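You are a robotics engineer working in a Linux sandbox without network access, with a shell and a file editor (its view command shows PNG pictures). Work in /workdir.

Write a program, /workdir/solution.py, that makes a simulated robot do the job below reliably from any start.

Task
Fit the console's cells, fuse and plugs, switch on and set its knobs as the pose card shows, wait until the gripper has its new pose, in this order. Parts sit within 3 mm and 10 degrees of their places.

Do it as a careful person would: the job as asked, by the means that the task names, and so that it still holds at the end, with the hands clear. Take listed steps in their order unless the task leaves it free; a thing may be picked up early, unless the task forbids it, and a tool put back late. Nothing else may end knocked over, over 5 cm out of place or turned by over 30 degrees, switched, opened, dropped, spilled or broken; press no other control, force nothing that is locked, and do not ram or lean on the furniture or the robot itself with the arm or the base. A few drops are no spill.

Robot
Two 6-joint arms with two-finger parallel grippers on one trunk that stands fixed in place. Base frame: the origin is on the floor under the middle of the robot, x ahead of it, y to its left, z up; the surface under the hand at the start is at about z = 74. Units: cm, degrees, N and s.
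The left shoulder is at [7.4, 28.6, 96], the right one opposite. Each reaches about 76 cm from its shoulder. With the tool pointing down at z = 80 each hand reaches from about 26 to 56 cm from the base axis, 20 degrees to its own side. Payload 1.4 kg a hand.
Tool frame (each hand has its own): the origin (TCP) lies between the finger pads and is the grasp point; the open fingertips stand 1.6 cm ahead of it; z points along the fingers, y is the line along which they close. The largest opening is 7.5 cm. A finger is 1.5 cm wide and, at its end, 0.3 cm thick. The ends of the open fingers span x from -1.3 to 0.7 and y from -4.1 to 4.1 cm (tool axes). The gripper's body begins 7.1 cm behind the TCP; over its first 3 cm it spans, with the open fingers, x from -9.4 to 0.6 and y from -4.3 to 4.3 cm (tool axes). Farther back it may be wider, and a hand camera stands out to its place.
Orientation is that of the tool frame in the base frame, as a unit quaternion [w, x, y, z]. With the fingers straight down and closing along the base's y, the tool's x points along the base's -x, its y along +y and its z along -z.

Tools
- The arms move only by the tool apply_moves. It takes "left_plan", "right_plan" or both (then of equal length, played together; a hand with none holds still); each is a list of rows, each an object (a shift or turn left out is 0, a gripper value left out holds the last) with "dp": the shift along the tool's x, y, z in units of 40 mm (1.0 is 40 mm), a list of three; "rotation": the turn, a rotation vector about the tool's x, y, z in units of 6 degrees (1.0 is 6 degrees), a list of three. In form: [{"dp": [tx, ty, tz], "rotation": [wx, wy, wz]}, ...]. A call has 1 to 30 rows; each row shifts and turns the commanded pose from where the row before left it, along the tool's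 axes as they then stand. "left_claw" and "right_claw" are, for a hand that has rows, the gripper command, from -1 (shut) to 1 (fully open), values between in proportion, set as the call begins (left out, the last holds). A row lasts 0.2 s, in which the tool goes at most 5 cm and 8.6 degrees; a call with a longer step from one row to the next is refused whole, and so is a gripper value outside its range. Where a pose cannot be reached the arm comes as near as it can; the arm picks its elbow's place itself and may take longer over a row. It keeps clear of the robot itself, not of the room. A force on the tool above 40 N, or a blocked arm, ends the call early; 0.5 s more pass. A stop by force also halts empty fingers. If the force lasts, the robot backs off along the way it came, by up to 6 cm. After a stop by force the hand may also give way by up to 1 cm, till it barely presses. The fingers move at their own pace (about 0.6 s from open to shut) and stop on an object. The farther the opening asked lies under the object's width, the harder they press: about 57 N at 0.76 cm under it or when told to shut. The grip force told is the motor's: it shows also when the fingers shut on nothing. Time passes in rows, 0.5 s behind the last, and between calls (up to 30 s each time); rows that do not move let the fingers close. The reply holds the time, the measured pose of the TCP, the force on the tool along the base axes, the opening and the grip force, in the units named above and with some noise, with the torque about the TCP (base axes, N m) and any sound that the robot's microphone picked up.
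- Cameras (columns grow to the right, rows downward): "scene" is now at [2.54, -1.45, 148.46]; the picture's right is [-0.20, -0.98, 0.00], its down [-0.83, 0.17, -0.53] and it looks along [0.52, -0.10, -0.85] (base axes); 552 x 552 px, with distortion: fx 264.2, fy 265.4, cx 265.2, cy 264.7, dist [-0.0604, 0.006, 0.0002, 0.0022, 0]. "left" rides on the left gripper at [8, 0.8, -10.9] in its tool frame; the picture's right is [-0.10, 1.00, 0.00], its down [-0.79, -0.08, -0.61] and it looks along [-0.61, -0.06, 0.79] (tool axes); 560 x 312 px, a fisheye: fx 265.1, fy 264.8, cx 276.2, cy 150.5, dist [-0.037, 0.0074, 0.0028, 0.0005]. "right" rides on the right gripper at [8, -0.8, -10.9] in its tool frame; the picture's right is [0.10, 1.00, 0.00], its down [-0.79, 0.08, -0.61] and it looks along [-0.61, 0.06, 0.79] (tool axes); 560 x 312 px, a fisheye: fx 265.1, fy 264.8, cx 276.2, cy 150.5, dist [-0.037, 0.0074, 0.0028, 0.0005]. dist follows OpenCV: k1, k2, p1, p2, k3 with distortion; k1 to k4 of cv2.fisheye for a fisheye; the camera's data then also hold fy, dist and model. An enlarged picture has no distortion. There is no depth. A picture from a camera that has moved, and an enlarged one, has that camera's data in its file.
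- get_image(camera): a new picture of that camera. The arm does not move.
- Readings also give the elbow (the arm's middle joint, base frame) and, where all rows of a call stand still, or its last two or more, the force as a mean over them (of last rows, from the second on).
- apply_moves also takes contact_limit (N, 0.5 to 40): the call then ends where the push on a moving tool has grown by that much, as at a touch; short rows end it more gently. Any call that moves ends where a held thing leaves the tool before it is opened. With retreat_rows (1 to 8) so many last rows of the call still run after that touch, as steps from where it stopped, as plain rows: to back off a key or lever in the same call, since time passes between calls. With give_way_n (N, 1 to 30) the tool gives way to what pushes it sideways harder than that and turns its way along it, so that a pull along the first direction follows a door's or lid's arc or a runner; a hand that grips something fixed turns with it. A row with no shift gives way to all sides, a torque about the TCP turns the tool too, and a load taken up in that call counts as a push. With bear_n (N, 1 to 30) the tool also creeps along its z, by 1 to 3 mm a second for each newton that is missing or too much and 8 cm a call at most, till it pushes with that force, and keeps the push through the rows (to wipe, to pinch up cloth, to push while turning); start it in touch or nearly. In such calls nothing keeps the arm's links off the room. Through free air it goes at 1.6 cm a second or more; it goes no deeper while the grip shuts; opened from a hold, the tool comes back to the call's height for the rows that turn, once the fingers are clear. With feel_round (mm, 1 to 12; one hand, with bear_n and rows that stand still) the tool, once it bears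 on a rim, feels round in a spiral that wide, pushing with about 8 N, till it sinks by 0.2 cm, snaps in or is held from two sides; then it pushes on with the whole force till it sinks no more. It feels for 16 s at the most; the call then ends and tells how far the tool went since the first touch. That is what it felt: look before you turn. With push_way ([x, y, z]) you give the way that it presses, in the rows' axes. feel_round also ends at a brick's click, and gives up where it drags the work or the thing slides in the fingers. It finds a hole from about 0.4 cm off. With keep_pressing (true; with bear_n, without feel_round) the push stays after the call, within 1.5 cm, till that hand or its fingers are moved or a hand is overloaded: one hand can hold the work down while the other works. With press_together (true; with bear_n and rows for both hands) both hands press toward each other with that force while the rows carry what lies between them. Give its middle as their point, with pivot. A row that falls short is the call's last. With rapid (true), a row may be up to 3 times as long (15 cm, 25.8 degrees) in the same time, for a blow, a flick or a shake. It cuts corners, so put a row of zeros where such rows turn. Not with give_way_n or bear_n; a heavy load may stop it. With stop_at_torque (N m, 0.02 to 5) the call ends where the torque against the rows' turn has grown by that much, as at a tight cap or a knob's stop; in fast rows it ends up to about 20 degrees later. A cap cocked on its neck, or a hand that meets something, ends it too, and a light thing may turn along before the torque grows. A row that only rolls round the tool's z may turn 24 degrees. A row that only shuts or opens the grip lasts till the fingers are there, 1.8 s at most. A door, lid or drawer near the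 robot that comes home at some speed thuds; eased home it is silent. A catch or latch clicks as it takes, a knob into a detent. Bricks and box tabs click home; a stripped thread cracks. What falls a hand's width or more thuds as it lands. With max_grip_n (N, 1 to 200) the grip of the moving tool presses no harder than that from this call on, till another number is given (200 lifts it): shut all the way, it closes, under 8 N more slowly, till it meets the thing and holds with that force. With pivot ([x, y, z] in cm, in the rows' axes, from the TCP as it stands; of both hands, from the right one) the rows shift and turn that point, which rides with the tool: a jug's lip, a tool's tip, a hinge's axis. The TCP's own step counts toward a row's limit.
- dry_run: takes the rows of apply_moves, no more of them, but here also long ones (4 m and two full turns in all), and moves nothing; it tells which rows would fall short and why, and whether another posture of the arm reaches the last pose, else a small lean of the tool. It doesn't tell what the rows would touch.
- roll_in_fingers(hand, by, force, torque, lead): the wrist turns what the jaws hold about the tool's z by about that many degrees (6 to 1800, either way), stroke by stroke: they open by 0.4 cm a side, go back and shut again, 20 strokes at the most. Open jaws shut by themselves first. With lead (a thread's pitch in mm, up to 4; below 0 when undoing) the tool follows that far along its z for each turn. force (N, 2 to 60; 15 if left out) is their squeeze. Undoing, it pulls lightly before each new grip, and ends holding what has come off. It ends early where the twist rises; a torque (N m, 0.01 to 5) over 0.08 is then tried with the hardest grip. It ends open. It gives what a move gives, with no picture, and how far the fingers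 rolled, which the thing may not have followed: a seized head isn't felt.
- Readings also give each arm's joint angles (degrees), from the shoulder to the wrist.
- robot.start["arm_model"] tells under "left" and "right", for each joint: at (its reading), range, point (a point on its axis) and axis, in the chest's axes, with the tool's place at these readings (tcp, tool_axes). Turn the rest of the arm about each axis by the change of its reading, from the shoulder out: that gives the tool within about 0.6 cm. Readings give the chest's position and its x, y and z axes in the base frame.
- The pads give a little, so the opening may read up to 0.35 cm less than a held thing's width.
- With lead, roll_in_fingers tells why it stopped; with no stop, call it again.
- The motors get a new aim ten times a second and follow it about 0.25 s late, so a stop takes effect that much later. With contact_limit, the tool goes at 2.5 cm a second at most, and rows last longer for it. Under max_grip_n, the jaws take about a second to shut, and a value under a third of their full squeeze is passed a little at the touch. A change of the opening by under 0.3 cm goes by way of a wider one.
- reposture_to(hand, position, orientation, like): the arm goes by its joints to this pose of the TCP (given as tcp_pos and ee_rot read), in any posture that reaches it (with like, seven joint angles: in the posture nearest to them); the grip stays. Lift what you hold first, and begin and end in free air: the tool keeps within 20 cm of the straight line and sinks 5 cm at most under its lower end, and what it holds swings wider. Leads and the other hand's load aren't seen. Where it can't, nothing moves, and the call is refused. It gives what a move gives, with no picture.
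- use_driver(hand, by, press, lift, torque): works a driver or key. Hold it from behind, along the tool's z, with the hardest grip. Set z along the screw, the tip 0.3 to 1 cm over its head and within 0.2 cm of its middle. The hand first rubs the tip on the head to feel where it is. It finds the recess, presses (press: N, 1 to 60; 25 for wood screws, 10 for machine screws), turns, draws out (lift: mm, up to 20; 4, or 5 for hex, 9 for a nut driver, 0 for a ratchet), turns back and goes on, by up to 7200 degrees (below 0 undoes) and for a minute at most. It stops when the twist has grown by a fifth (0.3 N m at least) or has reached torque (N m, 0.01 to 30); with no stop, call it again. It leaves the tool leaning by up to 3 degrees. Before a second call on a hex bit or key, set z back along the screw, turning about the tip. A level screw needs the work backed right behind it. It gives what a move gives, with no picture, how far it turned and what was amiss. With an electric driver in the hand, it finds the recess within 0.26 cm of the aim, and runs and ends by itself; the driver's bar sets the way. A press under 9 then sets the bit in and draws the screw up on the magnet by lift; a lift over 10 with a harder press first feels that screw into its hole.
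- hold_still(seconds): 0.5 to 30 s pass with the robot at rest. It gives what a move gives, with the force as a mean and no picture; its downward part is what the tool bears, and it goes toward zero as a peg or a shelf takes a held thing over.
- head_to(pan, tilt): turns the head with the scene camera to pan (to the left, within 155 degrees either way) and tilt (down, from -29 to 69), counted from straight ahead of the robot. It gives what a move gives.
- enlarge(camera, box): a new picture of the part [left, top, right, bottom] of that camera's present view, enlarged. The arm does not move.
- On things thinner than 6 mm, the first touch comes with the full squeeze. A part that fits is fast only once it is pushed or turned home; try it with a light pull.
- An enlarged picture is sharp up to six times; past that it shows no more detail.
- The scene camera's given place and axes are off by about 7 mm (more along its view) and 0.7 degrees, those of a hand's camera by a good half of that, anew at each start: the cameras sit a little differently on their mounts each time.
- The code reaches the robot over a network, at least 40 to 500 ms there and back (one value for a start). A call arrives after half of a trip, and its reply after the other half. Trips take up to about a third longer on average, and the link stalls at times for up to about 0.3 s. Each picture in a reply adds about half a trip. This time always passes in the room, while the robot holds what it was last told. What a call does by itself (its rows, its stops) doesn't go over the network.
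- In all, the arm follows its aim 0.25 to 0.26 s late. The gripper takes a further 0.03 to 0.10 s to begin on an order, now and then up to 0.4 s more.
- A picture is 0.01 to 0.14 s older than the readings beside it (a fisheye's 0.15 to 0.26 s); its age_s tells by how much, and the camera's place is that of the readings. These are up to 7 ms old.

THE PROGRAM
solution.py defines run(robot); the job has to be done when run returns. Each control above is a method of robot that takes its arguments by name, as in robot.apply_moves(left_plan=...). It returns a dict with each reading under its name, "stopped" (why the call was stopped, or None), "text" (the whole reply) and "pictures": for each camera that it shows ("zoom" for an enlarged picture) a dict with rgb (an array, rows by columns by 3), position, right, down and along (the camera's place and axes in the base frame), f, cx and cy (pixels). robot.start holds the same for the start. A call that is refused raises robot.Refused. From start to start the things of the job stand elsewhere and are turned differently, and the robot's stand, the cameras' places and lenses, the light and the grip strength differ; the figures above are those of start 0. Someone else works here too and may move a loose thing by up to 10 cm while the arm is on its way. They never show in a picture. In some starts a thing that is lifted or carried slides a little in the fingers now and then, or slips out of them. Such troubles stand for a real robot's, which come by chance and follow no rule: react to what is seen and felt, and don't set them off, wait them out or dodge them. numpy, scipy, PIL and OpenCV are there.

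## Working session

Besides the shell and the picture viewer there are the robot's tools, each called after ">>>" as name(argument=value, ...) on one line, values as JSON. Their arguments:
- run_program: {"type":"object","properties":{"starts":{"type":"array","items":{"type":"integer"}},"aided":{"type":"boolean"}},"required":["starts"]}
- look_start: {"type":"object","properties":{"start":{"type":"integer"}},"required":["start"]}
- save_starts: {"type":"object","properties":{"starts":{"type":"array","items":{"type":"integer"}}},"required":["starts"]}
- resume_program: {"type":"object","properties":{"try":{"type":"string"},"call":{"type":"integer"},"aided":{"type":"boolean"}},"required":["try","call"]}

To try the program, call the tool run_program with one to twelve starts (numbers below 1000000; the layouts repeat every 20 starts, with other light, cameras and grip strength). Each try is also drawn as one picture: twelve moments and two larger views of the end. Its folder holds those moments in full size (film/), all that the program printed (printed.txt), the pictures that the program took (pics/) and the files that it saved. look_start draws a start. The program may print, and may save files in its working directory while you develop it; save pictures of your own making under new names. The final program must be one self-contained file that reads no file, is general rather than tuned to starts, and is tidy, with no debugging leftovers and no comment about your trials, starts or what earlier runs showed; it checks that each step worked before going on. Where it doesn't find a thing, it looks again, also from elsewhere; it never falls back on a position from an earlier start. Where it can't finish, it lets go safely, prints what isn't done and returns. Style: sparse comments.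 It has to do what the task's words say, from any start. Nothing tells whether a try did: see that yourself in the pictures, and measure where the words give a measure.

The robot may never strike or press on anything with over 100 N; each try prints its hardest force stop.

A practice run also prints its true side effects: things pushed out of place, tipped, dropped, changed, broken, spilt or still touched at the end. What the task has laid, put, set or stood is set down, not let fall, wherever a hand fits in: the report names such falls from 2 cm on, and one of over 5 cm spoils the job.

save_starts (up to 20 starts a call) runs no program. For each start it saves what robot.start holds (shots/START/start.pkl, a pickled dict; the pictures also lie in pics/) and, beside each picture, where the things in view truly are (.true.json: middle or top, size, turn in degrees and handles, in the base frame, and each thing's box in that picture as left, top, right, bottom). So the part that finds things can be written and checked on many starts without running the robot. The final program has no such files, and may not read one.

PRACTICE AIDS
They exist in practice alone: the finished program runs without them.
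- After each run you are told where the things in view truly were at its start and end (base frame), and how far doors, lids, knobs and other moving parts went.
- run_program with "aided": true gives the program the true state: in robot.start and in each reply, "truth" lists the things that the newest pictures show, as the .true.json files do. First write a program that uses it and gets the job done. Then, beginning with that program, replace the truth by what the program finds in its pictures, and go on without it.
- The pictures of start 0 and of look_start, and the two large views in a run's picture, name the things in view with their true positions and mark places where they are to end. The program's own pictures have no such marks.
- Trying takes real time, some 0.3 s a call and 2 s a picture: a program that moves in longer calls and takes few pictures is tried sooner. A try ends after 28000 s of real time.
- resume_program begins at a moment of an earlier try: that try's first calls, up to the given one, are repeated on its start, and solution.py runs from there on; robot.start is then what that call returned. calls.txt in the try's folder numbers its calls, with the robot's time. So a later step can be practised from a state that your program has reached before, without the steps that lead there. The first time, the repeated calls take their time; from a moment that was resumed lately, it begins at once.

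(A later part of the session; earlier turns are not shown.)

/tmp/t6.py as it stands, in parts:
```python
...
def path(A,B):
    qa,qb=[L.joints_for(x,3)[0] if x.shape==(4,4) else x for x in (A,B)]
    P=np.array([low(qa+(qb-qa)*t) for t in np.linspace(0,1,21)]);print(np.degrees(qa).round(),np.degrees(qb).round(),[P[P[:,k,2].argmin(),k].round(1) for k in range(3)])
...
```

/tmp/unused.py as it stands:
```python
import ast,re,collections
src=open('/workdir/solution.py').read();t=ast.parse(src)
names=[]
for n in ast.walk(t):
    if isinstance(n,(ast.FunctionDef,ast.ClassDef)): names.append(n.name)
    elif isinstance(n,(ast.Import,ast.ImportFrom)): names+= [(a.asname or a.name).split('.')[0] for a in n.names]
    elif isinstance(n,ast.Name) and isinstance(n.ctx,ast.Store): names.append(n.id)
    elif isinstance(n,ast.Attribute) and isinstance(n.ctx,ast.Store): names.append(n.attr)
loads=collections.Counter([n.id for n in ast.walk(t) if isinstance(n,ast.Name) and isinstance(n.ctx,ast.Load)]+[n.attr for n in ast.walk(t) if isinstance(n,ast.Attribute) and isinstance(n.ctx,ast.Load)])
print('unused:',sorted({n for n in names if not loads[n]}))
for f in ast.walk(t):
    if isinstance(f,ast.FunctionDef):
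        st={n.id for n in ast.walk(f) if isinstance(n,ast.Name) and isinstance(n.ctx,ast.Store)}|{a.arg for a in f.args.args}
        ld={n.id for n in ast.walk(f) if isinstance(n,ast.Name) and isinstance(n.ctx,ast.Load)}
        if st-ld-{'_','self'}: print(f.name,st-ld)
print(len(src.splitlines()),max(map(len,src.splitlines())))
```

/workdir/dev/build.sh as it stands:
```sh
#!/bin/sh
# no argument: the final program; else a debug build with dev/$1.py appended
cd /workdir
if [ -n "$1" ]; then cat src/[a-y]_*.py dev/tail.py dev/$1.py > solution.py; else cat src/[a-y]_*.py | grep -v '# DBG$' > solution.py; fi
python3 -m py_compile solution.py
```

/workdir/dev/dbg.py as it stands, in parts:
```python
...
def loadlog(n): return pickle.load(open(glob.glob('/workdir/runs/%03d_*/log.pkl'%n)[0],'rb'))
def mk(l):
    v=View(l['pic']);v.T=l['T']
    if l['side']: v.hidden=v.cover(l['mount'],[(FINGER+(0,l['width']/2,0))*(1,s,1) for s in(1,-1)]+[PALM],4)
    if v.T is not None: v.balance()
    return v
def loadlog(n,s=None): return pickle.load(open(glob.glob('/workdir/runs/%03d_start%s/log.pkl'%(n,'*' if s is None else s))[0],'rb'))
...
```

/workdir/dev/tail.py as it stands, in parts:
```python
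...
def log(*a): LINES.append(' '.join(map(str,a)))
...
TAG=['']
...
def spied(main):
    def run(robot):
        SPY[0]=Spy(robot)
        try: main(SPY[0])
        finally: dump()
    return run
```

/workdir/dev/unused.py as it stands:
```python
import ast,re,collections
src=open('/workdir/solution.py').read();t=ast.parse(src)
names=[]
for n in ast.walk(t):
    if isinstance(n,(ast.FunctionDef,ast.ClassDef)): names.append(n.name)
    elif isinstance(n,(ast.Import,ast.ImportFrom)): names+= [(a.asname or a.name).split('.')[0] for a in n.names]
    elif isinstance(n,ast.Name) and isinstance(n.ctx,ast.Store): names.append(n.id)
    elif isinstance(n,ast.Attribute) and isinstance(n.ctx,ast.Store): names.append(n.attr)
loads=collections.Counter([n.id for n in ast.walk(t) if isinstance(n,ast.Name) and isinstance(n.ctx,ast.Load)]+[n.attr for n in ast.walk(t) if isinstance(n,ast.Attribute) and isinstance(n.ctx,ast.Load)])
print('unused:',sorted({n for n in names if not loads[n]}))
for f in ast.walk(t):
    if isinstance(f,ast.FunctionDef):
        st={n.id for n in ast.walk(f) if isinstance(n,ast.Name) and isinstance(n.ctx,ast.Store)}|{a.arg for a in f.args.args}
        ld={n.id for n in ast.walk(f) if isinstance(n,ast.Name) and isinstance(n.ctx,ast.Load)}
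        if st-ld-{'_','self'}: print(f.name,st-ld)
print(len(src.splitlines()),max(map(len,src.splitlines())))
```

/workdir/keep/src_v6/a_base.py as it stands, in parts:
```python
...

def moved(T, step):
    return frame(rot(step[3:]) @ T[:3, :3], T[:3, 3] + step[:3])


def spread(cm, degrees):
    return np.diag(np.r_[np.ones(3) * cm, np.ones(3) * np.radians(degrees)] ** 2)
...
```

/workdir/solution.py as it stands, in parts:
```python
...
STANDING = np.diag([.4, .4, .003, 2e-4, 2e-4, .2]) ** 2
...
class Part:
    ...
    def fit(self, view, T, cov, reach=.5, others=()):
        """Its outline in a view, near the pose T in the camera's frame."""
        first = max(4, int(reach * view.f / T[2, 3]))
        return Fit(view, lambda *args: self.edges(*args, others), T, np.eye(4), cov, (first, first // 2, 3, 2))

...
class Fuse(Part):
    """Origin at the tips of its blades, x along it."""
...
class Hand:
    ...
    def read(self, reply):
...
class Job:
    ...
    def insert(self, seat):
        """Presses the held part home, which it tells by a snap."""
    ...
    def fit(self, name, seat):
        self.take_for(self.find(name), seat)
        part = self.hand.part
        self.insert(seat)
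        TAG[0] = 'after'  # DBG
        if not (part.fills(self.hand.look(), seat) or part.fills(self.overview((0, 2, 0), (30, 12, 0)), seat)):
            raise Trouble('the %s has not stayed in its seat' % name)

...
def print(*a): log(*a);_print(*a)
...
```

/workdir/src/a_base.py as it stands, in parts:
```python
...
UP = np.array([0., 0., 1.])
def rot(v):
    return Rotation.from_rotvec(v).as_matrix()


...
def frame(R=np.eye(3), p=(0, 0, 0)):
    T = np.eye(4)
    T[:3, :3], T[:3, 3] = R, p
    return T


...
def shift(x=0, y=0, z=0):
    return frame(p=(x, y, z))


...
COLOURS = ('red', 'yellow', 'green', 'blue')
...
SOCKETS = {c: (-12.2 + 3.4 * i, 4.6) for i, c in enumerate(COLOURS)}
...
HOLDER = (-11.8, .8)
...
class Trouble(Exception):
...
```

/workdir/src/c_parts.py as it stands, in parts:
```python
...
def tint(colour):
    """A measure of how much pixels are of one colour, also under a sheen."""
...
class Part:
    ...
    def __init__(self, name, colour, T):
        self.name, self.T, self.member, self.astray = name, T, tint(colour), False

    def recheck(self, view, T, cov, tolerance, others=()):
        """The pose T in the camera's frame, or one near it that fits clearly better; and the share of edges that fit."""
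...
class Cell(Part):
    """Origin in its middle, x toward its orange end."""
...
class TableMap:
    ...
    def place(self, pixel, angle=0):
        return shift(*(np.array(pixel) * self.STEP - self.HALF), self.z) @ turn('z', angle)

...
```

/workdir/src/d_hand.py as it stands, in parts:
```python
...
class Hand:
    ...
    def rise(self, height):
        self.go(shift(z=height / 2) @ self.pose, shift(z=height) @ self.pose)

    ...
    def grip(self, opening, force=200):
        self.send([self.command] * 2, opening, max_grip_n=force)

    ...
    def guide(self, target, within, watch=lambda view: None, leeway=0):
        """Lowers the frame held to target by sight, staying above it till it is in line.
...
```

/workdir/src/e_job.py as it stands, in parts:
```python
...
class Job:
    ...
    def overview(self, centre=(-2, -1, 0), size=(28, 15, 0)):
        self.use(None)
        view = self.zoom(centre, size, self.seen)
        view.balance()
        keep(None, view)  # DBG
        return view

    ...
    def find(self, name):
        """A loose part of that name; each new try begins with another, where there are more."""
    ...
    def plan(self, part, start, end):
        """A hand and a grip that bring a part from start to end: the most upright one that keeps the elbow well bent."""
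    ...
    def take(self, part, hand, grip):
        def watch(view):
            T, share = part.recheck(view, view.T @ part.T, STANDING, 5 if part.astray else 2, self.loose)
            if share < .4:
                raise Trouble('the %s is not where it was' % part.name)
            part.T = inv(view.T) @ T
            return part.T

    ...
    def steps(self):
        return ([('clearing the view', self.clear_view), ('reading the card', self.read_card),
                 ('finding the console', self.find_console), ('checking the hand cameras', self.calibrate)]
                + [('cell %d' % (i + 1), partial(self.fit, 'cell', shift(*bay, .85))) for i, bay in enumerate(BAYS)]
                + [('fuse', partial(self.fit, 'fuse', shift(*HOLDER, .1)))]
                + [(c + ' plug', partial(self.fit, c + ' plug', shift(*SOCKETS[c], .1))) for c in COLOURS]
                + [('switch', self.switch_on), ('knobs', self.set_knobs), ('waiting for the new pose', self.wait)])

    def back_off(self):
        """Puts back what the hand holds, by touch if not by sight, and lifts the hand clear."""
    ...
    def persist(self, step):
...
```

```bash
cd /workdir && cat src/e_job.py; cat dev/xb.py dev/tail.py
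```

```text
# ---------------------------------------------------------------- the job

class Job:
    GLANCES = (0, 55), (-25, 50), (25, 50), (0, 40)
    LOOKOUTS = (20, -8), (20, 3), (12, 5), (3, 5), (10, -15), (-4, -15), (-15, -8)
    FREE_MAT = (10, -12.5), (4, -12.5), (16, -12), (-2, -12.5)
    TABLE = (2, 0, MAT_Z), (50, 24, 0)
    TRIES, BEND = 6, 54

    def __init__(self, robot):
        self.robot, self.loose, self.stands, self.tries = robot, [], [], 0
        self.hands = Hand(robot, 'left', self.loose), Hand(robot, 'right', self.loose)
        self.hand = self.head = self.seen = self.card = self.before = None

    def use(self, hand):
        if self.hand not in (None, hand):
            self.hand.park()
        self.hand = hand
        return hand

    def stroke(self, place, angle=0):
        """A hand, a grip and as large a share of a clockwise turn by angle as it can make from there."""
        for share, lean, hand in product((1, 2, 3), range(0, 40, 3), self.hands[::-1]):
            facing = heading(place[:3, 3] - apply(inv(hand.console), hand.chain.points[0]))
            grips = [grip_pose((0, 0, 0), facing + k * angle / share, lean) @ shift(x=-.1) for k in (.5, 0, -.5)]
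            if (lean == 0 or abs(angle) / share < 75) and hand.bend([place @ grip for grip in grips]) > self.BEND:
                return hand, grips[0], angle / share
        raise Trouble('a place is out of reach')

    # ------------------------------------------------------------ looking

    def glance(self, pan, tilt):
        self.robot.head_to(pan=pan, tilt=tilt)
        self.head = View(self.robot.get_image(camera='scene')['pictures']['scene'])

    def enlarge(self, pixels):
        size = int(np.clip(np.ptp(pixels, axis=0).max(), 90, self.head.size.min()))
        corner = np.clip((pixels.min(0) + pixels.max(0) - size) / 2, 0, self.head.size - size).astype(int)
        box = [*corner.tolist(), *(corner + size).tolist()]
        return View(self.robot.enlarge(camera='scene', box=box)['pictures']['zoom'])

    def zoom(self, centre, size, T):
        """The scene camera's view of a block in the frame T (base frame, as that camera tells it)."""
        view = self.enlarge(self.head.project(inv(self.head.told) @ T, block(centre, size)))
        view.T = inv(view.told) @ T
        return view

    def overview(self, centre=(-2, -1, 0), size=(28, 15, 0)):
        self.use(None)
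        view = self.zoom(centre, size, self.seen)
        view.balance()
        keep(None, view)  # DBG
        return view

    def clear_view(self):
        for hand in self.hands:
            hand.park()

    def read_card(self):
        """The card's dials are the largest row of four coloured discs in sight."""
        for pan, tilt in self.GLANCES:
            self.glance(pan, tilt)
            for row in disc_rows(self.head, 60)[:1]:
                middles = np.array([middle for middle, _ in row])
                view = self.enlarge(middles.mean(0) + 1.6 * (middles - middles.mean(0)))
                keep(None, view)  # DBG
                for row in disc_rows(view, 900)[:1]:
                    values = read_discs(view, row)
                    log('card', values)  # DBG
                    if all(v is not None and abs(v - round(v)) < .3 for v in values.values()):
                        self.card = {colour: round(v) for colour, v in values.items()}
                        return
        raise Trouble('the pose card was not read')

    def find_console(self):
        for pan, tilt in self.GLANCES:
            self.glance(pan, tilt)
            for T in search_console(self.head, 78)[:3]:
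                view = self.zoom((0, 0, 0), (32, 18, 0), T)
                fit = track_console(view, view.T, np.eye(4), spread(2, 3))
                if fit and fit.hits > 120:
                    self.seen = view.told @ fit.T
                    for hand in self.hands:
                        hand.console = shift(*self.seen[:3, 3]) @ turn('z', heading(self.seen[:, 0]))
                    self.note(self.overview(*self.TABLE))
                    self.stands = [part.T for part in self.loose if isinstance(part, Cell)]
                    return
        raise Trouble('the console was not found')

    def note(self, view, least=.55):
        """Adds the parts that a view shows. A cell that is on none of the stands lies lower, and maybe askew."""
        eye = inv(view.T)[:3, 3]
        for part, share in sorted(find_parts(view), key=lambda found: -found[1]):
            place = part.T[:3, 3]
            if isinstance(part, Cell) and len(self.stands) > 3 and min(norm(T[:3, 3] - place) for T in self.stands) > .7:
                place[:] = eye + (place - eye) * (Cell.flat - eye[2]) / (place[2] - eye[2])
                part.astray = True
            if share > least and all(norm(other.T[:3, 3] - place) > 1.4 for other in self.loose):
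                self.loose.append(part)
            log(part.name, part.T[:3, 3], round(heading(part.T[:, 0]), 1), round(share, 2))  # DBG

    def views(self):
        """Views of the table: from the head, closely and widely, then from the hands over it."""
        middle, size = self.TABLE
        for margin in (0, 20):
            yield self.overview(middle, np.add(size, (margin, margin, 0))), .55
        for x, y in self.LOOKOUTS:
            hand, grip, _ = self.stroke(shift(x, y, 7))
            yield self.use(hand).travel(shift(x, y, 7) @ grip, opening=7.5), .78

    def find(self, name):
        """A loose part of that name; each new try begins with another, where there are more."""
        views = self.views()
        while not any(part.name == name for part in self.loose):
            view = next(views, None)
            if view is None:
                raise Trouble('no %s is in sight' % name)
            self.note(*view)
        parts = sorted((p for p in self.loose if p.name == name), key=lambda p: (p.T[0, 0] < .5, p.T[1, 3]))
        return parts[self.tries % len(parts)]

    def calibrate(self):
        for hand, x in zip(self.hands, (-8, 8)):
            self.use(hand).travel(grip_pose((x, -13, 8), 90), opening=7.5)
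            for place in ((x, -16, 2), (x / 2, -15, 4), (x, -12, 4), (x, -16, 6)):
                hand.go(grip_pose(place, 90))
                hand.look()
                if hand.calibrate():
                    break
            else:
                raise Trouble('the %s camera does not show its fingertips' % hand.side)

    # ------------------------------------------------------------ fitting parts

    def plan(self, part, start, end):
        """A hand and a grip that bring a part from start to end: the most upright one that keeps the elbow well bent."""
        most, best = 0, None
        for lean in range(0, 43, 3):
            for hand, grip in product(self.hands[::-1], part.grips(lean)):
                bend = hand.bend([end @ grip, start @ grip, shift(z=1.5) @ end @ grip])
                if bend > self.BEND:
                    return hand, grip
                if bend > most:
                    most, best = bend, (hand, grip)
        return best

    def take(self, part, hand, grip):
        def watch(view):
            T, share = part.recheck(view, view.T @ part.T, STANDING, 5 if part.astray else 2, self.loose)
            if share < .4:
                raise Trouble('the %s is not where it was' % part.name)
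            part.T = inv(view.T) @ T
            return part.T

        TAG[0] = 'take'; log('== take', part.name, hand.side, 'lean', round(np.degrees(np.arccos(min(1, -grip[2, 2])))))  # DBG
        self.use(hand).held = inv(grip)
        hand.travel(shift(z=2.5) @ part.T @ grip, opening=part.thickness + 1.3)
        hand.guide(part.T, .3 if part.astray else .15, watch)
        if isinstance(part, FallenFuse):
            hand.press(3)
            log('  touch', apply(hand.pose, FINGERTIP)[:, 2].min() - MAT_Z, hand.force)  # DBG
            part.T[2, 3] += apply(hand.pose, FINGERTIP)[:, 2].min() - MAT_Z
        hand.grip(0)
        if abs(hand.width + .1 - part.thickness) > .25:
            raise Trouble('the %s was not gripped' % part.name)
        TAG[0] = 'grasp'  # DBG
        hand.look()
        off = gap(np.eye(4), inv(hand.pose) @ part.T @ grip @ shift(z=TIP))
        hand.part, hand.held = part, twist(off * (1, 0, 1, 0, 1, 0)) @ shift(z=-TIP) @ inv(grip)
        log('held off', off * (1, 1, 1, 57, 57, 57) - (0, 0, TIP, 0, 0, 0), 'width', hand.width)  # DBG
        self.loose.remove(part)
        hand.rise(4)
        TAG[0] = 'lifted'  # DBG
        hand.inspect(hand.look())

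    def lower(self, target, entry, till):
        """Brings the held part over target, then down to the height till above it, or to a light touch."""
        hand = self.hand
        TAG[0] = 'over'  # DBG
        hand.travel(shift(z=entry + 2) @ target @ inv(hand.held))
        hand.guide(shift(z=entry + .5) @ target, .13, hand.inspect, leeway=.2)
        TAG[0] = 'down'  # DBG
        for _ in range(5):
            miss = hand.miss(target)
            miss[2] = max(miss[2] - .1, -.45)
            hand.nudge(miss)
            hand.look()
            log('  down', hand.miss(target) * (1, 1, 1, 57, 57, 57), hand.force)  # DBG
            if hand.force[2] > 2.5 or -hand.miss(target)[2] < till:
                break

    def place(self, target, entry, till, settle):
        """Lowers the held part and lets go once settle() finds it in place. Each new go aims nearer or farther."""
        hand, part = self.hand, self.hand.part
        ahead = -(target @ inv(hand.held))[:3, 0] * (1, 1, 0)
        for aside in (0, 0, .15, -.15, 0, .25, -.25, .4, -.4):
            hand.heard = ''
            try:
                self.lower(shift(*aside * ahead / norm(ahead)) @ target, entry, till)
                if settle():
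                    return hand.release()
            except Trouble:
                log('  go failed')  # DBG
                if not hand.part:
                    raise
            hand.press(0)
            hand.rise(2)
        raise Trouble('the %s does not go to its place' % part.name)

    def set_down(self, target, entry):
        hand, part = self.hand, self.hand.part

        def rests():
            hand.press(2)
            part.T = shift(*(hand.pose @ hand.held)[:2, 3], target[2, 3]) @ frame(target[:3, :3])
            return -hand.miss(target)[2] < (1 if part.astray else .35)

        self.place(target, entry, .1, rests)
        self.loose.append(part)

    def insert(self, seat):
        """Presses the held part home, which it tells by a snap."""
        hand, part = self.hand, self.hand.part

        def snaps():
            TAG[0] = 'press'  # DBG
            for force in (6, 12, 18):
                miss = hand.miss(seat)
                if 'snap' in hand.heard or norm(miss[:2]) > .55 or force > 6 and -miss[2] > part.sunk:
                    break
                hand.press(force)
                hand.look()
                log('  press', force, hand.miss(seat) * (1, 1, 1, 57, 57, 57), hand.force)  # DBG
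            if 'snap' in hand.heard:
                hand.press(12)
            return 'snap' in hand.heard

        self.place(seat, part.entry, part.entry - .2, snaps)

    def roomiest(self, cell):
        """The spot along a cell at which the fingers keep clearest of the console and the stands' posts."""
        x, y, z = apply(inv(cell.T), np.concatenate([PRINT[0]] + [apply(T, Cell.posts) for T in self.stands])).T
        spots = np.roll((0, .7, -.7, 1.3, -1.3), self.tries)
        return shift(min(spots, key=lambda spot: np.maximum(1.15 + .7 * z - abs(x - spot), 0) @ (abs(y) < 2.2)))

    def lay_flat(self, part, headings, suits, spot=np.eye(4)):
        """Lays a part on the free mat, in a pose that suits the next grip; it is taken at the given spot."""
        for (x, y), angle in product(self.FREE_MAT, headings):
            rest = shift(x, y, part.flat) @ turn('z', angle)
            if all(norm(gap(p.T, rest)[:2]) > 6 for p in self.loose if p is not part) and suits(rest):
                way = self.plan(part, part.T @ spot, rest @ spot)
                if way:
                    self.take(part, way[0], spot @ way[1])
                    self.set_down(rest, 1 if part.astray else .3)
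                    return self.relocate(part)

    def relocate(self, part):
        """A part may roll as it is let go, so the head looks where it lies."""
        view = self.overview(*self.TABLE)
        fits = (part.fit(view, view.T @ part.T @ shift(x, y), STANDING) for x, y in product((0, -.7, .7), repeat=2))
        fit = max(fits, key=lambda f: f.share)
        log('relocate', gap(part.T, inv(view.T) @ fit.T) * (1, 1, 1, 57, 57, 57), fit.share)  # DBG
        if fit.share < .55:
            raise Trouble('the %s does not lie where it was put' % part.name)
        part.T, part.astray = inv(view.T) @ fit.T, False

    def take_fallen(self, fuse, seat):
        """Takes a fallen fuse leaning far back, so that it is upright when the hand leans far forward."""
        def able(T):
            return [h for h in self.hands if h.bend([T @ grip, seat @ inv(fuse.upright) @ grip]) > self.BEND]

        grip = fuse.grips(-40)[0]
        self.lay_flat(fuse, (0, 180), lambda rest: able(rest) and able(rest @ turn('z', 180)))
        fuse.face(self.overview(fuse.T[:3, 3], (8, 8, 0)))
        if fuse.T[1, 3] > -PLATE[1] - 3 or not able(fuse.T):
            raise Trouble('the fallen fuse is out of reach')
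        self.take(fuse, able(fuse.T)[0], grip)
        self.hand.part, self.hand.held = Fuse(fuse.T @ fuse.upright), self.hand.held @ fuse.upright

    def take_for(self, part, seat):
        """A cell is first laid flat if it lies askew or the wrong way round, which one grip cannot undo."""
        if isinstance(part, FallenFuse):
            return self.take_fallen(part, seat)
        way = self.plan(part, part.T, seat)
        if isinstance(part, Cell) and (not way or part.astray or self.tries > 1):
            self.lay_flat(part, (90, -90, 0), lambda rest: self.plan(part, rest, seat), self.roomiest(part))
            way = self.plan(part, part.T, seat)
        if not way:
            raise Trouble('the %s is out of reach' % part.name)
        self.take(part, *way)

    def fit(self, name, seat):
        self.take_for(self.find(name), seat)
        part = self.hand.part
        self.insert(seat)
        TAG[0] = 'after'  # DBG
        if not (part.fills(self.hand.look(), seat) or part.fills(self.overview((0, 2, 0), (30, 12, 0)), seat)):
            raise Trouble('the %s has not stayed in its seat' % name)

    # ------------------------------------------------------------ controls

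    def bench(self):
        """The bench with the trainer arm in grey, without the console."""
        view = self.overview((-10, 5, 0), (70, 40, 20))
        grey = cv2.GaussianBlur(view.rgb.mean(2), (0, 0), 1.5)
        return grey / np.median(grey) * (view.cover(view.T, [block((0, 0, 1), (30, 15, 4))]) == 0)

    def switch_on(self):
        """Presses the ON end of the rocker with the shut fingers, till it clicks or is felt to lie low."""
        if self.before is None:
            self.before = self.bench()
        spot = shift(SWITCH[0], SWITCH[1] + .8, .9)
        hand, grip, _ = self.stroke(spot)
        self.use(hand).held, hand.heard = inv(grip), ''
        TAG[0] = 'switch'; log('== switch')  # DBG
        hand.travel(shift(z=2.5) @ spot @ grip, opening=0)
        hand.guide(shift(z=.5) @ spot, .15)
        for height in (.1, -.2):
            hand.nudge(hand.miss(shift(z=height) @ spot))
            hand.look()
            log('  down', hand.miss(spot), hand.force)  # DBG
        for force in (3, 6, 9, 12):
            if 'click' in hand.heard or norm(hand.miss(spot)[:2]) > .5:
                break
            hand.press(force)
            hand.look()
            log('  press', hand.miss(spot), hand.force)  # DBG
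        if 'click' not in hand.heard and not (hand.miss(spot)[2] > .2 and norm(hand.miss(spot)[:2]) < .5):
            raise Trouble('the switch has not gone over')
        hand.press(0)
        hand.rise(3)

    def turn_knob(self, colour, angle):
        """One stroke toward that angle; gives the value that the dial then shows."""
        knob = shift(*KNOBS[colour], KNOB_TOP - 1)
        hand, grip, angle = self.stroke(knob, angle)
        TAG[0] = 'knob ' + colour; log('== knob', colour, hand.side, angle, 'lean', round(np.degrees(np.arccos(min(1, -grip[2, 2])))))  # DBG
        self.use(hand).held = inv(grip)
        hand.travel(shift(z=2.5) @ knob @ grip, opening=4)
        hand.guide(knob, .2)
        hand.grip(0, force=25)
        if abs(hand.width - 2 * KNOB_RADIUS) > .3:
            raise Trouble('the %s knob was not gripped' % colour)
        start = inv(knob) @ hand.pose
        hand.go(*[knob @ turn('z', -a) @ start for a in np.linspace(0, angle, 2 + int(abs(angle) / 8))[1:]])
        log('  turned', hand.width, hand.force, hand.miss(knob) * (1, 1, 1, 57, 57, 57))  # DBG
        hand.release(1.5)
        return dial(hand.look(), colour)

    def set_knobs(self):
        """Turns each knob that is off its mark, till one look shows all four right."""
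        for _ in range(4):
            view = self.overview((-2, -2, 0), (28, 14, 0))
            values = {colour: dial(view, colour) for colour in COLOURS}
            log('dials', values)  # DBG
            if all(value is not None and abs(value - self.card[c]) < .2 for c, value in values.items()):
                return
            for colour, value in values.items():
                if value is None:
                    value = self.turn_knob(colour, 0)
                for _ in range(5):
                    if value is not None and abs(value - self.card[colour]) > .13:
                        value = self.turn_knob(colour, (self.card[colour] - value) * DIAL_STEP)
                        log('  reads', value)  # DBG
        raise Trouble('the knobs do not all show the values on the card')

    def wait(self):
        """Waits till the trainer arm has left its old pose and has been still for some time."""
        def changed(a, b):
            return (np.abs(a - b) > .17).sum()

        last, calm = self.bench(), 0
        for _ in range(15):
            self.robot.hold_still(seconds=3)
            now = self.bench()
            log('wait', changed(now, last), changed(now, self.before))  # DBG
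            last, calm = now, calm + 1 if changed(now, last) < 10 else 0
            if calm >= 3 and changed(now, self.before) > 150:
                return
        raise Trouble('the trainer arm has not come to rest in a new pose')

    # ------------------------------------------------------------ the whole

    def steps(self):
        return ([('clearing the view', self.clear_view), ('reading the card', self.read_card),
                 ('finding the console', self.find_console), ('checking the hand cameras', self.calibrate)]
                + [('cell %d' % (i + 1), partial(self.fit, 'cell', shift(*bay, .85))) for i, bay in enumerate(BAYS)]
                + [('fuse', partial(self.fit, 'fuse', shift(*HOLDER, .1)))]
                + [(c + ' plug', partial(self.fit, c + ' plug', shift(*SOCKETS[c], .1))) for c in COLOURS]
                + [('switch', self.switch_on), ('knobs', self.set_knobs), ('waiting for the new pose', self.wait)])

    def back_off(self):
        """Puts back what the hand holds, by touch if not by sight, and lifts the hand clear."""
        hand = self.hand
        if hand and hand.part:
            place = hand.part.T
            try:
                self.set_down(place, .9)
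            except Trouble:
                if hand.part:
                    hand.go(shift(z=2) @ place @ inv(hand.held), place @ inv(hand.held), contact_limit=8)
        if hand:
            hand.release()

    def persist(self, step):
        for self.tries in range(self.TRIES):
            try:
                return step()
            except Trouble as trouble:
                if self.tries == self.TRIES - 1:
                    raise
                print('Trying again:', trouble)
                self.back_off()
                self.loose.clear()


def run(robot):
    job = Job(robot)
    steps = job.steps()
    try:
        while steps:
            job.persist(steps[0][1])
            steps.pop(0)
        print('Done.')
    except Exception as error:
        log(__import__('traceback').format_exc())  # DBG
        print('Stopped: %s. Not done: %s.' % (error, ', '.join(name for name, _ in steps)))
        with suppress(Exception):
            job.back_off()
            job.use(None)
def drop_fuse(robot):
    job=Job(robot);steps=job.steps()
    for s in steps[:4]: job.persist(s[1])
    rng=np.random.default_rng(int(abs(robot.start['left_tcp_pos'][0]*1000+robot.start['right_tcp_pos'][1]*100)))
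    fuse=job.find('fuse');seat=shift(*HOLDER,.1)
    job.take(fuse,*job.plan(fuse,fuse.T,seat));hand=job.hand
    off=rng.uniform(.25,.6)*rng.choice((-1,1));target=shift(rng.uniform(-.5,.5),off,rng.uniform(2.5,4))@fuse.T
    hand.guide(target,.2);hand.part=None;hand.grip(hand.width+.6);hand.rise(3)
    job.loose.clear()
    TAG[0]='dropped';job.overview((-19.5,-4,MAT_Z),(8,8,0))
    job.TRIES=2
    try: job.persist(steps[8][1]);print('fuse done')
    except Exception as t:
        log(__import__('traceback').format_exc());print('not done',t);job.back_off()
    job.overview(*job.TABLE)
run=spied(drop_fuse)


# ======== debug tail
import pickle
np.set_printoptions(precision=2,suppress=True,linewidth=170)
LOG=[]
class Spy:
    def __init__(s,robot): s._r=robot;s.start=robot.start;s.Refused=robot.Refused;s.n=0;s.t=0;s.pics=[]
    def __getattr__(s,name):
        f=getattr(s._r,name)
        def call(**kw):
            r=f(**kw);s.n+=1;s.t=r.get('time',s.t)
            if name=='enlarge':
                s.pics.append(r['pictures']['zoom'])
                if 'heard' in r['text'] or s.n<6: log('   >> enlarge',s.n,repr(r['text']))
            else:
                odd=[l for l in r['text'].split('\n') if not l.startswith(('time','left','right','chest','head','stops so'))]
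                if odd or r['stopped']: log('   >> call',s.n,name,r['stopped'] or '',odd)
            return r
        return call
def dump(name='log.pkl'): pickle.dump(LOG,open(name,'wb'));open('log.txt','w').write('\n'.join(LINES)+'\n')
LINES=[]
def log(*a): LINES.append(' '.join(map(str,a)))
_print=print
def print(*a): log(*a);_print(*a)
TAG=['']
def keep(hand,view):
    LOG.append(dict(tag=TAG[0],n=SPY[0].n,pic=SPY[0].pics.pop(),T=view.T,side=hand and hand.side,mount=hand and hand.mount,width=hand and hand.width,pose=hand and hand.pose,reading=hand and hand.reading,command=hand and hand.command,held=hand and hand.held,part=hand and hand.part and hand.part.name,loose=hand and [(p.name,p.T) for p in hand.landmarks]))
SPY=[None]
def spied(main):
    def run(robot):
        SPY[0]=Spy(robot)
        try: main(SPY[0])
        finally: dump()
    return run
```

```bash
cd /workdir && cat dev/dbg.py && ls runs | tail -20 && grep -n -v ">> call" runs/027_start2/log.txt | tail -32
```

```text
import sys,glob,json,pickle,time
sys.path.insert(0,'/workdir/dev')
exec(''.join(open(f).read() for f in sorted(glob.glob('/workdir/src/[a-y]_*.py'))))
np.set_printoptions(precision=2,suppress=True,linewidth=170)
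TK=frame(np.c_[np.array([-1,-1,0])/2**.5,np.array([1,-1,0])/2**.5,[0,0,1]],[49.1,-6.0,78.3])
def loadpic(run,n,kind='zoom'):
    f=glob.glob('/workdir/runs/%03d_*/pics/%03d_%s.png'%(run,n,kind))[0]
    p=json.load(open(f[:-3]+'json'));p['rgb']=cv2.imread(f)[...,::-1].copy();return p
def show(v,k=1,gam=.7):
    im=(255*np.clip(v.rgb*.9,0,1)**gam).astype('u1')[...,::-1]
    return cv2.resize(im,None,fx=k,fy=k,interpolation=cv2.INTER_CUBIC)
def hull(im,v,T,S,k=1,col=(255,255,0)):
    for P in S:
        if apply(T,P)[:,2].min()>1: cv2.polylines(im,[cv2.convexHull(np.round(((v.project(T,P)+.5)*k-.5)*8).astype('i4'))],True,col,1,cv2.LINE_AA,3)
def dots(im,v,T,find,k=1,reach=2):
    P,n,x,_=find(v,T,reach);r=((x-v.project(T,P))*n).sum(1)
    for p,e in zip(x,r): cv2.circle(im,tuple(int(a) for a in np.round((p+.5)*k-.5)),1,(0,255,0) if abs(e)<.8 else (255,0,255),-1)
def label(im,s): im=np.ascontiguousarray(im);cv2.putText(im,str(s),(3,14),0,.5,(255,0,255));return im
def sheet(ims,cols,path='/workdir/pics/m.png',scale=1):
    ims=[cv2.resize(np.ascontiguousarray(i),None,fx=scale,fy=scale,interpolation=cv2.INTER_AREA) for i in ims]
    h=max(i.shape[0] for i in ims);w=max(i.shape[1] for i in ims)
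    M=np.zeros((h*((len(ims)+cols-1)//cols),w*min(cols,len(ims)),3),'u1')
    for k,i in enumerate(ims):M[k//cols*h:k//cols*h+i.shape[0],k%cols*w:k%cols*w+i.shape[1]]=i
    cv2.imwrite(path,M)
def log(*a): print(*a)
def keep(*a): pass
def loadlog(n): return pickle.load(open(glob.glob('/workdir/runs/%03d_*/log.pkl'%n)[0],'rb'))
def mk(l):
    v=View(l['pic']);v.T=l['T']
    if l['side']: v.hidden=v.cover(l['mount'],[(FINGER+(0,l['width']/2,0))*(1,s,1) for s in(1,-1)]+[PALM],4)
    if v.T is not None: v.balance()
    return v
def loadlog(n,s=None): return pickle.load(open(glob.glob('/workdir/runs/%03d_start%s/log.pkl'%(n,'*' if s is None else s))[0],'rb'))
def mkpart(name,T=np.eye(4)): return Cell(T) if name=='cell' else Fuse(T) if name=='fuse' else Plug(name.split()[0],T)
def overlay(l,i='',k=1,crop=None):
    v=mk(l);im=show(v,k)
    if v.T is not None:
        hull(im,v,v.T,[s for _,s in SOLIDS]+[block((0,0,0),(29,14.4,0))],k,(255,255,0))
        for n,T in l['loose'] or []: hull(im,v,v.T@T,mkpart(n).solids,k,(0,255,0))
    if l['part']: hull(im,v,l['mount']@l['held'],mkpart(l['part']).solids,k,(255,0,255))
    if crop: im=im[crop[1]*k:crop[3]*k,crop[0]*k:crop[2]*k]
    return label(im,'%s %s %s'%(i,l['tag'],l['n']))
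025_start53
025_start54
026_start55
026_start56
026_start57
026_start58
026_start59
026_start60
026_start61
026_start62
026_start63
026_start64
026_start65
026_start66
027_start1
027_start2
027_start3
027_start4
027_start5
027_start6
48:green plug [ 1.   10.83 -3.3 ] -0.1 1.0
49:blue plug [ 9.41 10.82 -3.3 ] 0.4 1.0
50:fuse [-19.96  -3.39  -3.35] 0.9 0.85
51:cell [21.54  7.57 -2.3 ] -0.1 0.79
52:yellow plug [13.6  10.79 -3.3 ] 2.7 0.79
53:cell [21.54 -5.93 -2.3 ] 0.0 0.78
54:cell [21.54 -1.43 -2.3 ] 0.2 0.78
55:cell [21.47  3.07 -2.3 ] -179.9 0.77
56:== take fuse left lean 36
57:    recheck fuse 0 102 49 97 [ 0.41  0.77  0.   -0.   -0.   -0.19]
58:Traceback (most recent call last):
59:  File "solution.py", line 1457, in drop_fuse
60:    try: job.persist(steps[8][1]);print('fuse done')
61:         ~~~~~~~~~~~^^^^^^^^^^^^^
62:  File "solution.py", line 1388, in persist
63:    return step()
64:  File "solution.py", line 1273, in fit
65:    self.take_for(self.find(name), seat)
66:    ~~~~~~~~~~~~~^^^^^^^^^^^^^^^^^^^^^^^
67:  File "solution.py", line 1270, in take_for
68:    self.take(part, *way)
69:    ~~~~~~~~~^^^^^^^^^^^^
70:  File "solution.py", line 1138, in take
71:    hand.guide(part.T, .3 if part.astray else .15, watch)
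72:    ~~~~~~~~~~^^^^^^^^^^^^^^^^^^^^^^^^^^^^^^^^^^^^^^^^^^^
73:  File "solution.py", line 948, in guide
74:    update = watch(self.look())
75:  File "solution.py", line 1131, in watch
76:    raise Trouble('the %s is not where it was' % part.name)
77:<run_path>.Trouble: the fuse is not where it was
78:
79:not done the fuse is not where it was
```

```bash
cd /workdir && cp -r src keep/src_fallen_wip && rm -rf src && cp -r keep/src_v6 src && python3 - <<'E'
import re
s=open('src/a_base.py').read()
s=s.replace('''def moved(T, step):
    return frame(rot(step[3:]) @ T[:3, :3], T[:3, 3] + step[:3])


''','')
open('src/a_base.py','w').write(s)
E
dev/build.sh && cp solution.py keep/final_v6b.py && python3 dev/unused.py; cat > /tmp/t1.py <<'E'
import sys;sys.path.insert(0,'/workdir/dev')
from dbg import *
import dbg
ims=[]
for s in (2,3,5,6):
    L=loadlog(27,s)
    idx=[i for i,l in enumerate(L) if l['tag']=='take' and l['side'] and i>[j for j,m in enumerate(L) if m['tag']=='dropped'][0]]
    head=[l for l in L if l['tag']=='dropped'][-1]
    eye=inv(head['T'])[:3,3]
    for i in idx[:4]:
        l=L[i];v=mk(l)
        fs=[T for n,T in l['loose'] if n=='fuse']
        if not fs: continue
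        T0=fs[0];p=Fuse(T0)
        out=[]
        for dz in (0,.3,.6,.9):
            d=(eye-T0[:3,3]);T=shift(*d*dz/d[2])@T0
            f=p.fit(v,v.T@T,STANDING,.8)
            f2=p.fit(v,v.T@shift(z=dz)@T0,STANDING,.8)
            out.append((dz,round(f.share,2),round(f2.share,2),np.round(f.x[:2],2)))
        print(s,i,T0[:3,3],out)
E
python3 /tmp/t1.py
```

```text
unused: ['_']
1321 137
2 18 [-19.95  -3.39  -3.35] [(0, 0.82, 0.82, array([0.5 , 0.38])), (0.3, 0.99, 0.99, array([0.25, 0.2 ])), (0.6, 1.0, 1.0, array([0.03, 0.  ])), (0.9, 0.93, 0.93, array([-0.2 , -0.18]))]
2 19 [-19.95  -3.39  -3.35] [(0, 0.49, 0.49, array([0.45, 0.75])), (0.3, 0.91, 0.9, array([0.25, 0.4 ])), (0.6, 1.0, 1.0, array([0.01, 0.  ])), (0.9, 0.48, 0.49, array([-0.27, -0.35]))]
2 21 [-19.96  -3.39  -3.35] [(0, 0.74, 0.74, array([0.44, 0.38])), (0.3, 1.0, 0.99, array([0.25, 0.2 ])), (0.6, 1.0, 1.0, array([0.03, 0.  ])), (0.9, 0.94, 0.92, array([-0.2 , -0.18]))]
2 22 [-19.96  -3.39  -3.35] [(0, 0.49, 0.49, array([0.41, 0.77])), (0.3, 0.76, 0.76, array([0.21, 0.41])), (0.6, 1.0, 1.0, array([-0.,  0.])), (0.9, 0.49, 0.49, array([-0.27, -0.36]))]
3 17 [-19.84  -4.58  -3.17] [(0, 0.25, 0.25, array([ 0.13, -0.51])), (0.3, 0.38, 0.26, array([ 0.79, -0.13])), (0.6, 0.31, 0.27, array([ 0.96, -0.35])), (0.9, 0.17, 0.01, array([ 0.6 , -0.19]))]
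3 18 [-19.84  -4.58  -3.17] [(0, 0.22, 0.22, array([ 0.38, -0.35])), (0.3, 0.6, 0.22, array([ 1.36, -0.25])), (0.6, 0.43, 0.17, array([ 1.49, -0.46])), (0.9, 0.32, 0.07, array([1.07, 0.18]))]
3 20 [-19.85  -4.58  -3.17] [(0, 0.28, 0.28, array([ 0.16, -0.61])), (0.3, 0.17, 0.27, array([ 0.49, -0.3 ])), (0.6, 0.24, 0.17, array([0.47, 0.26])), (0.9, 0.24, 0.1, array([0.5 , 0.07]))]
3 21 [-19.85  -4.58  -3.17] [(0, 0.28, 0.28, array([ 0.41, -0.45])), (0.3, 0.1, 0.3, array([ 1.1 , -0.27])), (0.6, 0.32, 0.07, array([0.92, 0.38])), (0.9, 0.09, 0.08, array([-0.07,  0.18]))]
5 19 [-19.73  -3.95  -3.35] [(0, 0.69, 0.69, array([0.42, 0.28])), (0.3, 0.91, 0.91, array([0.21, 0.14])), (0.6, 1.0, 1.0, array([-0.01, -0.02])), (0.9, 0.98, 0.99, array([-0.23, -0.18]))]
5 20 [-19.73  -3.95  -3.35] [(0, 0.49, 0.49, array([0.38, 0.58])), (0.3, 0.81, 0.81, array([0.19, 0.3 ])), (0.6, 1.0, 1.0, array([-0.02, -0.01])), (0.9, 0.55, 0.59, array([-0.26, -0.3 ]))]
5 22 [-19.73  -3.95  -3.35] [(0, 0.67, 0.67, array([0.4 , 0.27])), (0.3, 0.95, 0.96, array([0.21, 0.13])), (0.6, 1.0, 1.0, array([-0.01, -0.02])), (0.9, 0.98, 0.98, array([-0.23, -0.18]))]
5 23 [-19.73  -3.95  -3.35] [(0, 0.49, 0.49, array([0.39, 0.52])), (0.3, 0.87, 0.86, array([0.21, 0.26])), (0.6, 1.0, 1.0, array([-0.01, -0.03])), (0.9, 0.53, 0.56, array([-0.26, -0.29]))]
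6 19 [-20.44  -3.31  -3.35] [(0, 0.85, 0.85, array([0.49, 0.33])), (0.3, 0.99, 0.99, array([0.28, 0.17])), (0.6, 1.0, 1.0, array([ 0.04, -0.  ])), (0.9, 0.69, 0.7, array([-0.18, -0.18]))]
6 20 [-20.44  -3.31  -3.35] [(0, 0.49, 0.49, array([0.48, 0.67])), (0.3, 0.92, 0.92, array([0.3 , 0.35])), (0.6, 1.0, 1.0, array([ 0.04, -0.02])), (0.9, 0.48, 0.49, array([-0.25, -0.34]))]
6 22 [-20.44  -3.32  -3.35] [(0, 0.82, 0.82, array([0.48, 0.33])), (0.3, 1.0, 1.0, array([0.27, 0.17])), (0.6, 1.0, 1.0, array([0.04, 0.  ])), (0.9, 0.85, 0.82, array([-0.19, -0.15]))]
6 23 [-20.44  -3.32  -3.35] [(0, 0.5, 0.5, array([0.49, 0.68])), (0.3, 0.91, 0.91, array([0.29, 0.35])), (0.6, 1.0, 1.0, array([ 0.05, -0.01])), (0.9, 0.48, 0.49, array([-0.25, -0.33]))]
```

```bash
cd /workdir && cat dev/ed.py && python3 - <<'E'
def sub(path,a,b):
    s=open(path).read();assert s.count(a)==1,(a,s.count(a));open(path,'w').write(s.replace(a,b))
sub('src/c_parts.py',"""        self.name, self.T, self.member, self.astray = name, T, tint(colour), False
""","""        self.name, self.T, self.member, self.astray, self.sight = name, T, tint(colour), False, UP
""")
sub('src/e_job.py',"""            place = part.T[:3, 3]
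            if isinstance(part, Cell) and len(self.stands) > 3 and min(norm(T[:3, 3] - place) for T in self.stands) > .7:
                place[:] = eye + (place - eye) * (Cell.flat - eye[2]) / (place[2] - eye[2])
""","""            place = part.T[:3, 3]
            part.sight = (eye - place) / (eye[2] - place[2])
            if isinstance(part, Cell) and len(self.stands) > 3 and min(norm(T[:3, 3] - place) for T in self.stands) > .7:
                place += part.sight * (Cell.flat - place[2])
""")
sub('src/e_job.py',"""        def watch(view):
            T, share = part.recheck(view, view.T @ part.T, STANDING, 5 if part.astray else 2, self.loose)
            if share < .4:
""","""        def watch(view):
            \"\"\"After a fall, a plug or the fuse may stand on top of its stand instead of in it.\"\"\"
            check = partial(part.recheck, view, cov=STANDING, tolerance=5 if part.astray else 2, others=self.loose)
            T, share = check(view.T @ part.T)
            if share < .65 and self.tries and not isinstance(part, Cell):
                higher = check(view.T @ shift(*part.entry * part.sight) @ part.T)
                T, share = higher if higher[1] > share + .2 else (T, share)
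            if share < .4:
""")
E
cat > dev/xc.py <<'E'
def drops(robot):
    job=Job(robot);steps=job.steps()
    for s in steps[:4]: job.persist(s[1])
    rng=np.random.default_rng(int(abs(robot.start['left_tcp_pos'][0]*1000+robot.start['right_tcp_pos'][1]*100)))
    job.TRIES=3
    for k,(name,seat) in enumerate([('fuse',shift(*HOLDER,.1))]+[(c+' plug',shift(*SOCKETS[c],.1)) for c in COLOURS]):
        if k in (2,4): continue
        first=[True]
        def step():
            if first[0]:
                first[0]=False
                part=job.find(name);job.take(part,*job.plan(part,part.T,seat));hand=job.hand
                off=rng.uniform(.0,.5)*rng.choice((-1,1));target=shift(rng.uniform(-.4,.4),off,rng.uniform(2.5,4))@part.T
                hand.guide(target,.2);hand.part=None;hand.grip(hand.width+.6);hand.rise(3)
                TAG[0]='dropped';job.overview(part.T[:3,3],(9,9,0))
                raise Trouble('dropped %s %.2f'%(name,off))
            steps[8+k][1]()
        try: job.persist(step);print(name,'done')
        except Exception as t:
            log(__import__('traceback').format_exc());print(name,'not done',t);job.back_off();job.loose.clear()
    job.overview(*job.TABLE)
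run=spied(drops)
E
dev/build.sh xc && echo ok
```

```text
def sub(p,*pairs):
    p='/workdir/'+p;s=open(p).read()
    for a,b in pairs:
        assert s.count(a)==1,(p,a,s.count(a))
        s=s.replace(a,b)
    open(p,'w').write(s)
def between(p,a,b,new):
    p='/workdir/'+p;s=open(p).read();i=s.index(a);j=s.index(b,i) if b else len(s)
    open(p,'w').write(s[:i]+new+s[j:])
ok
```

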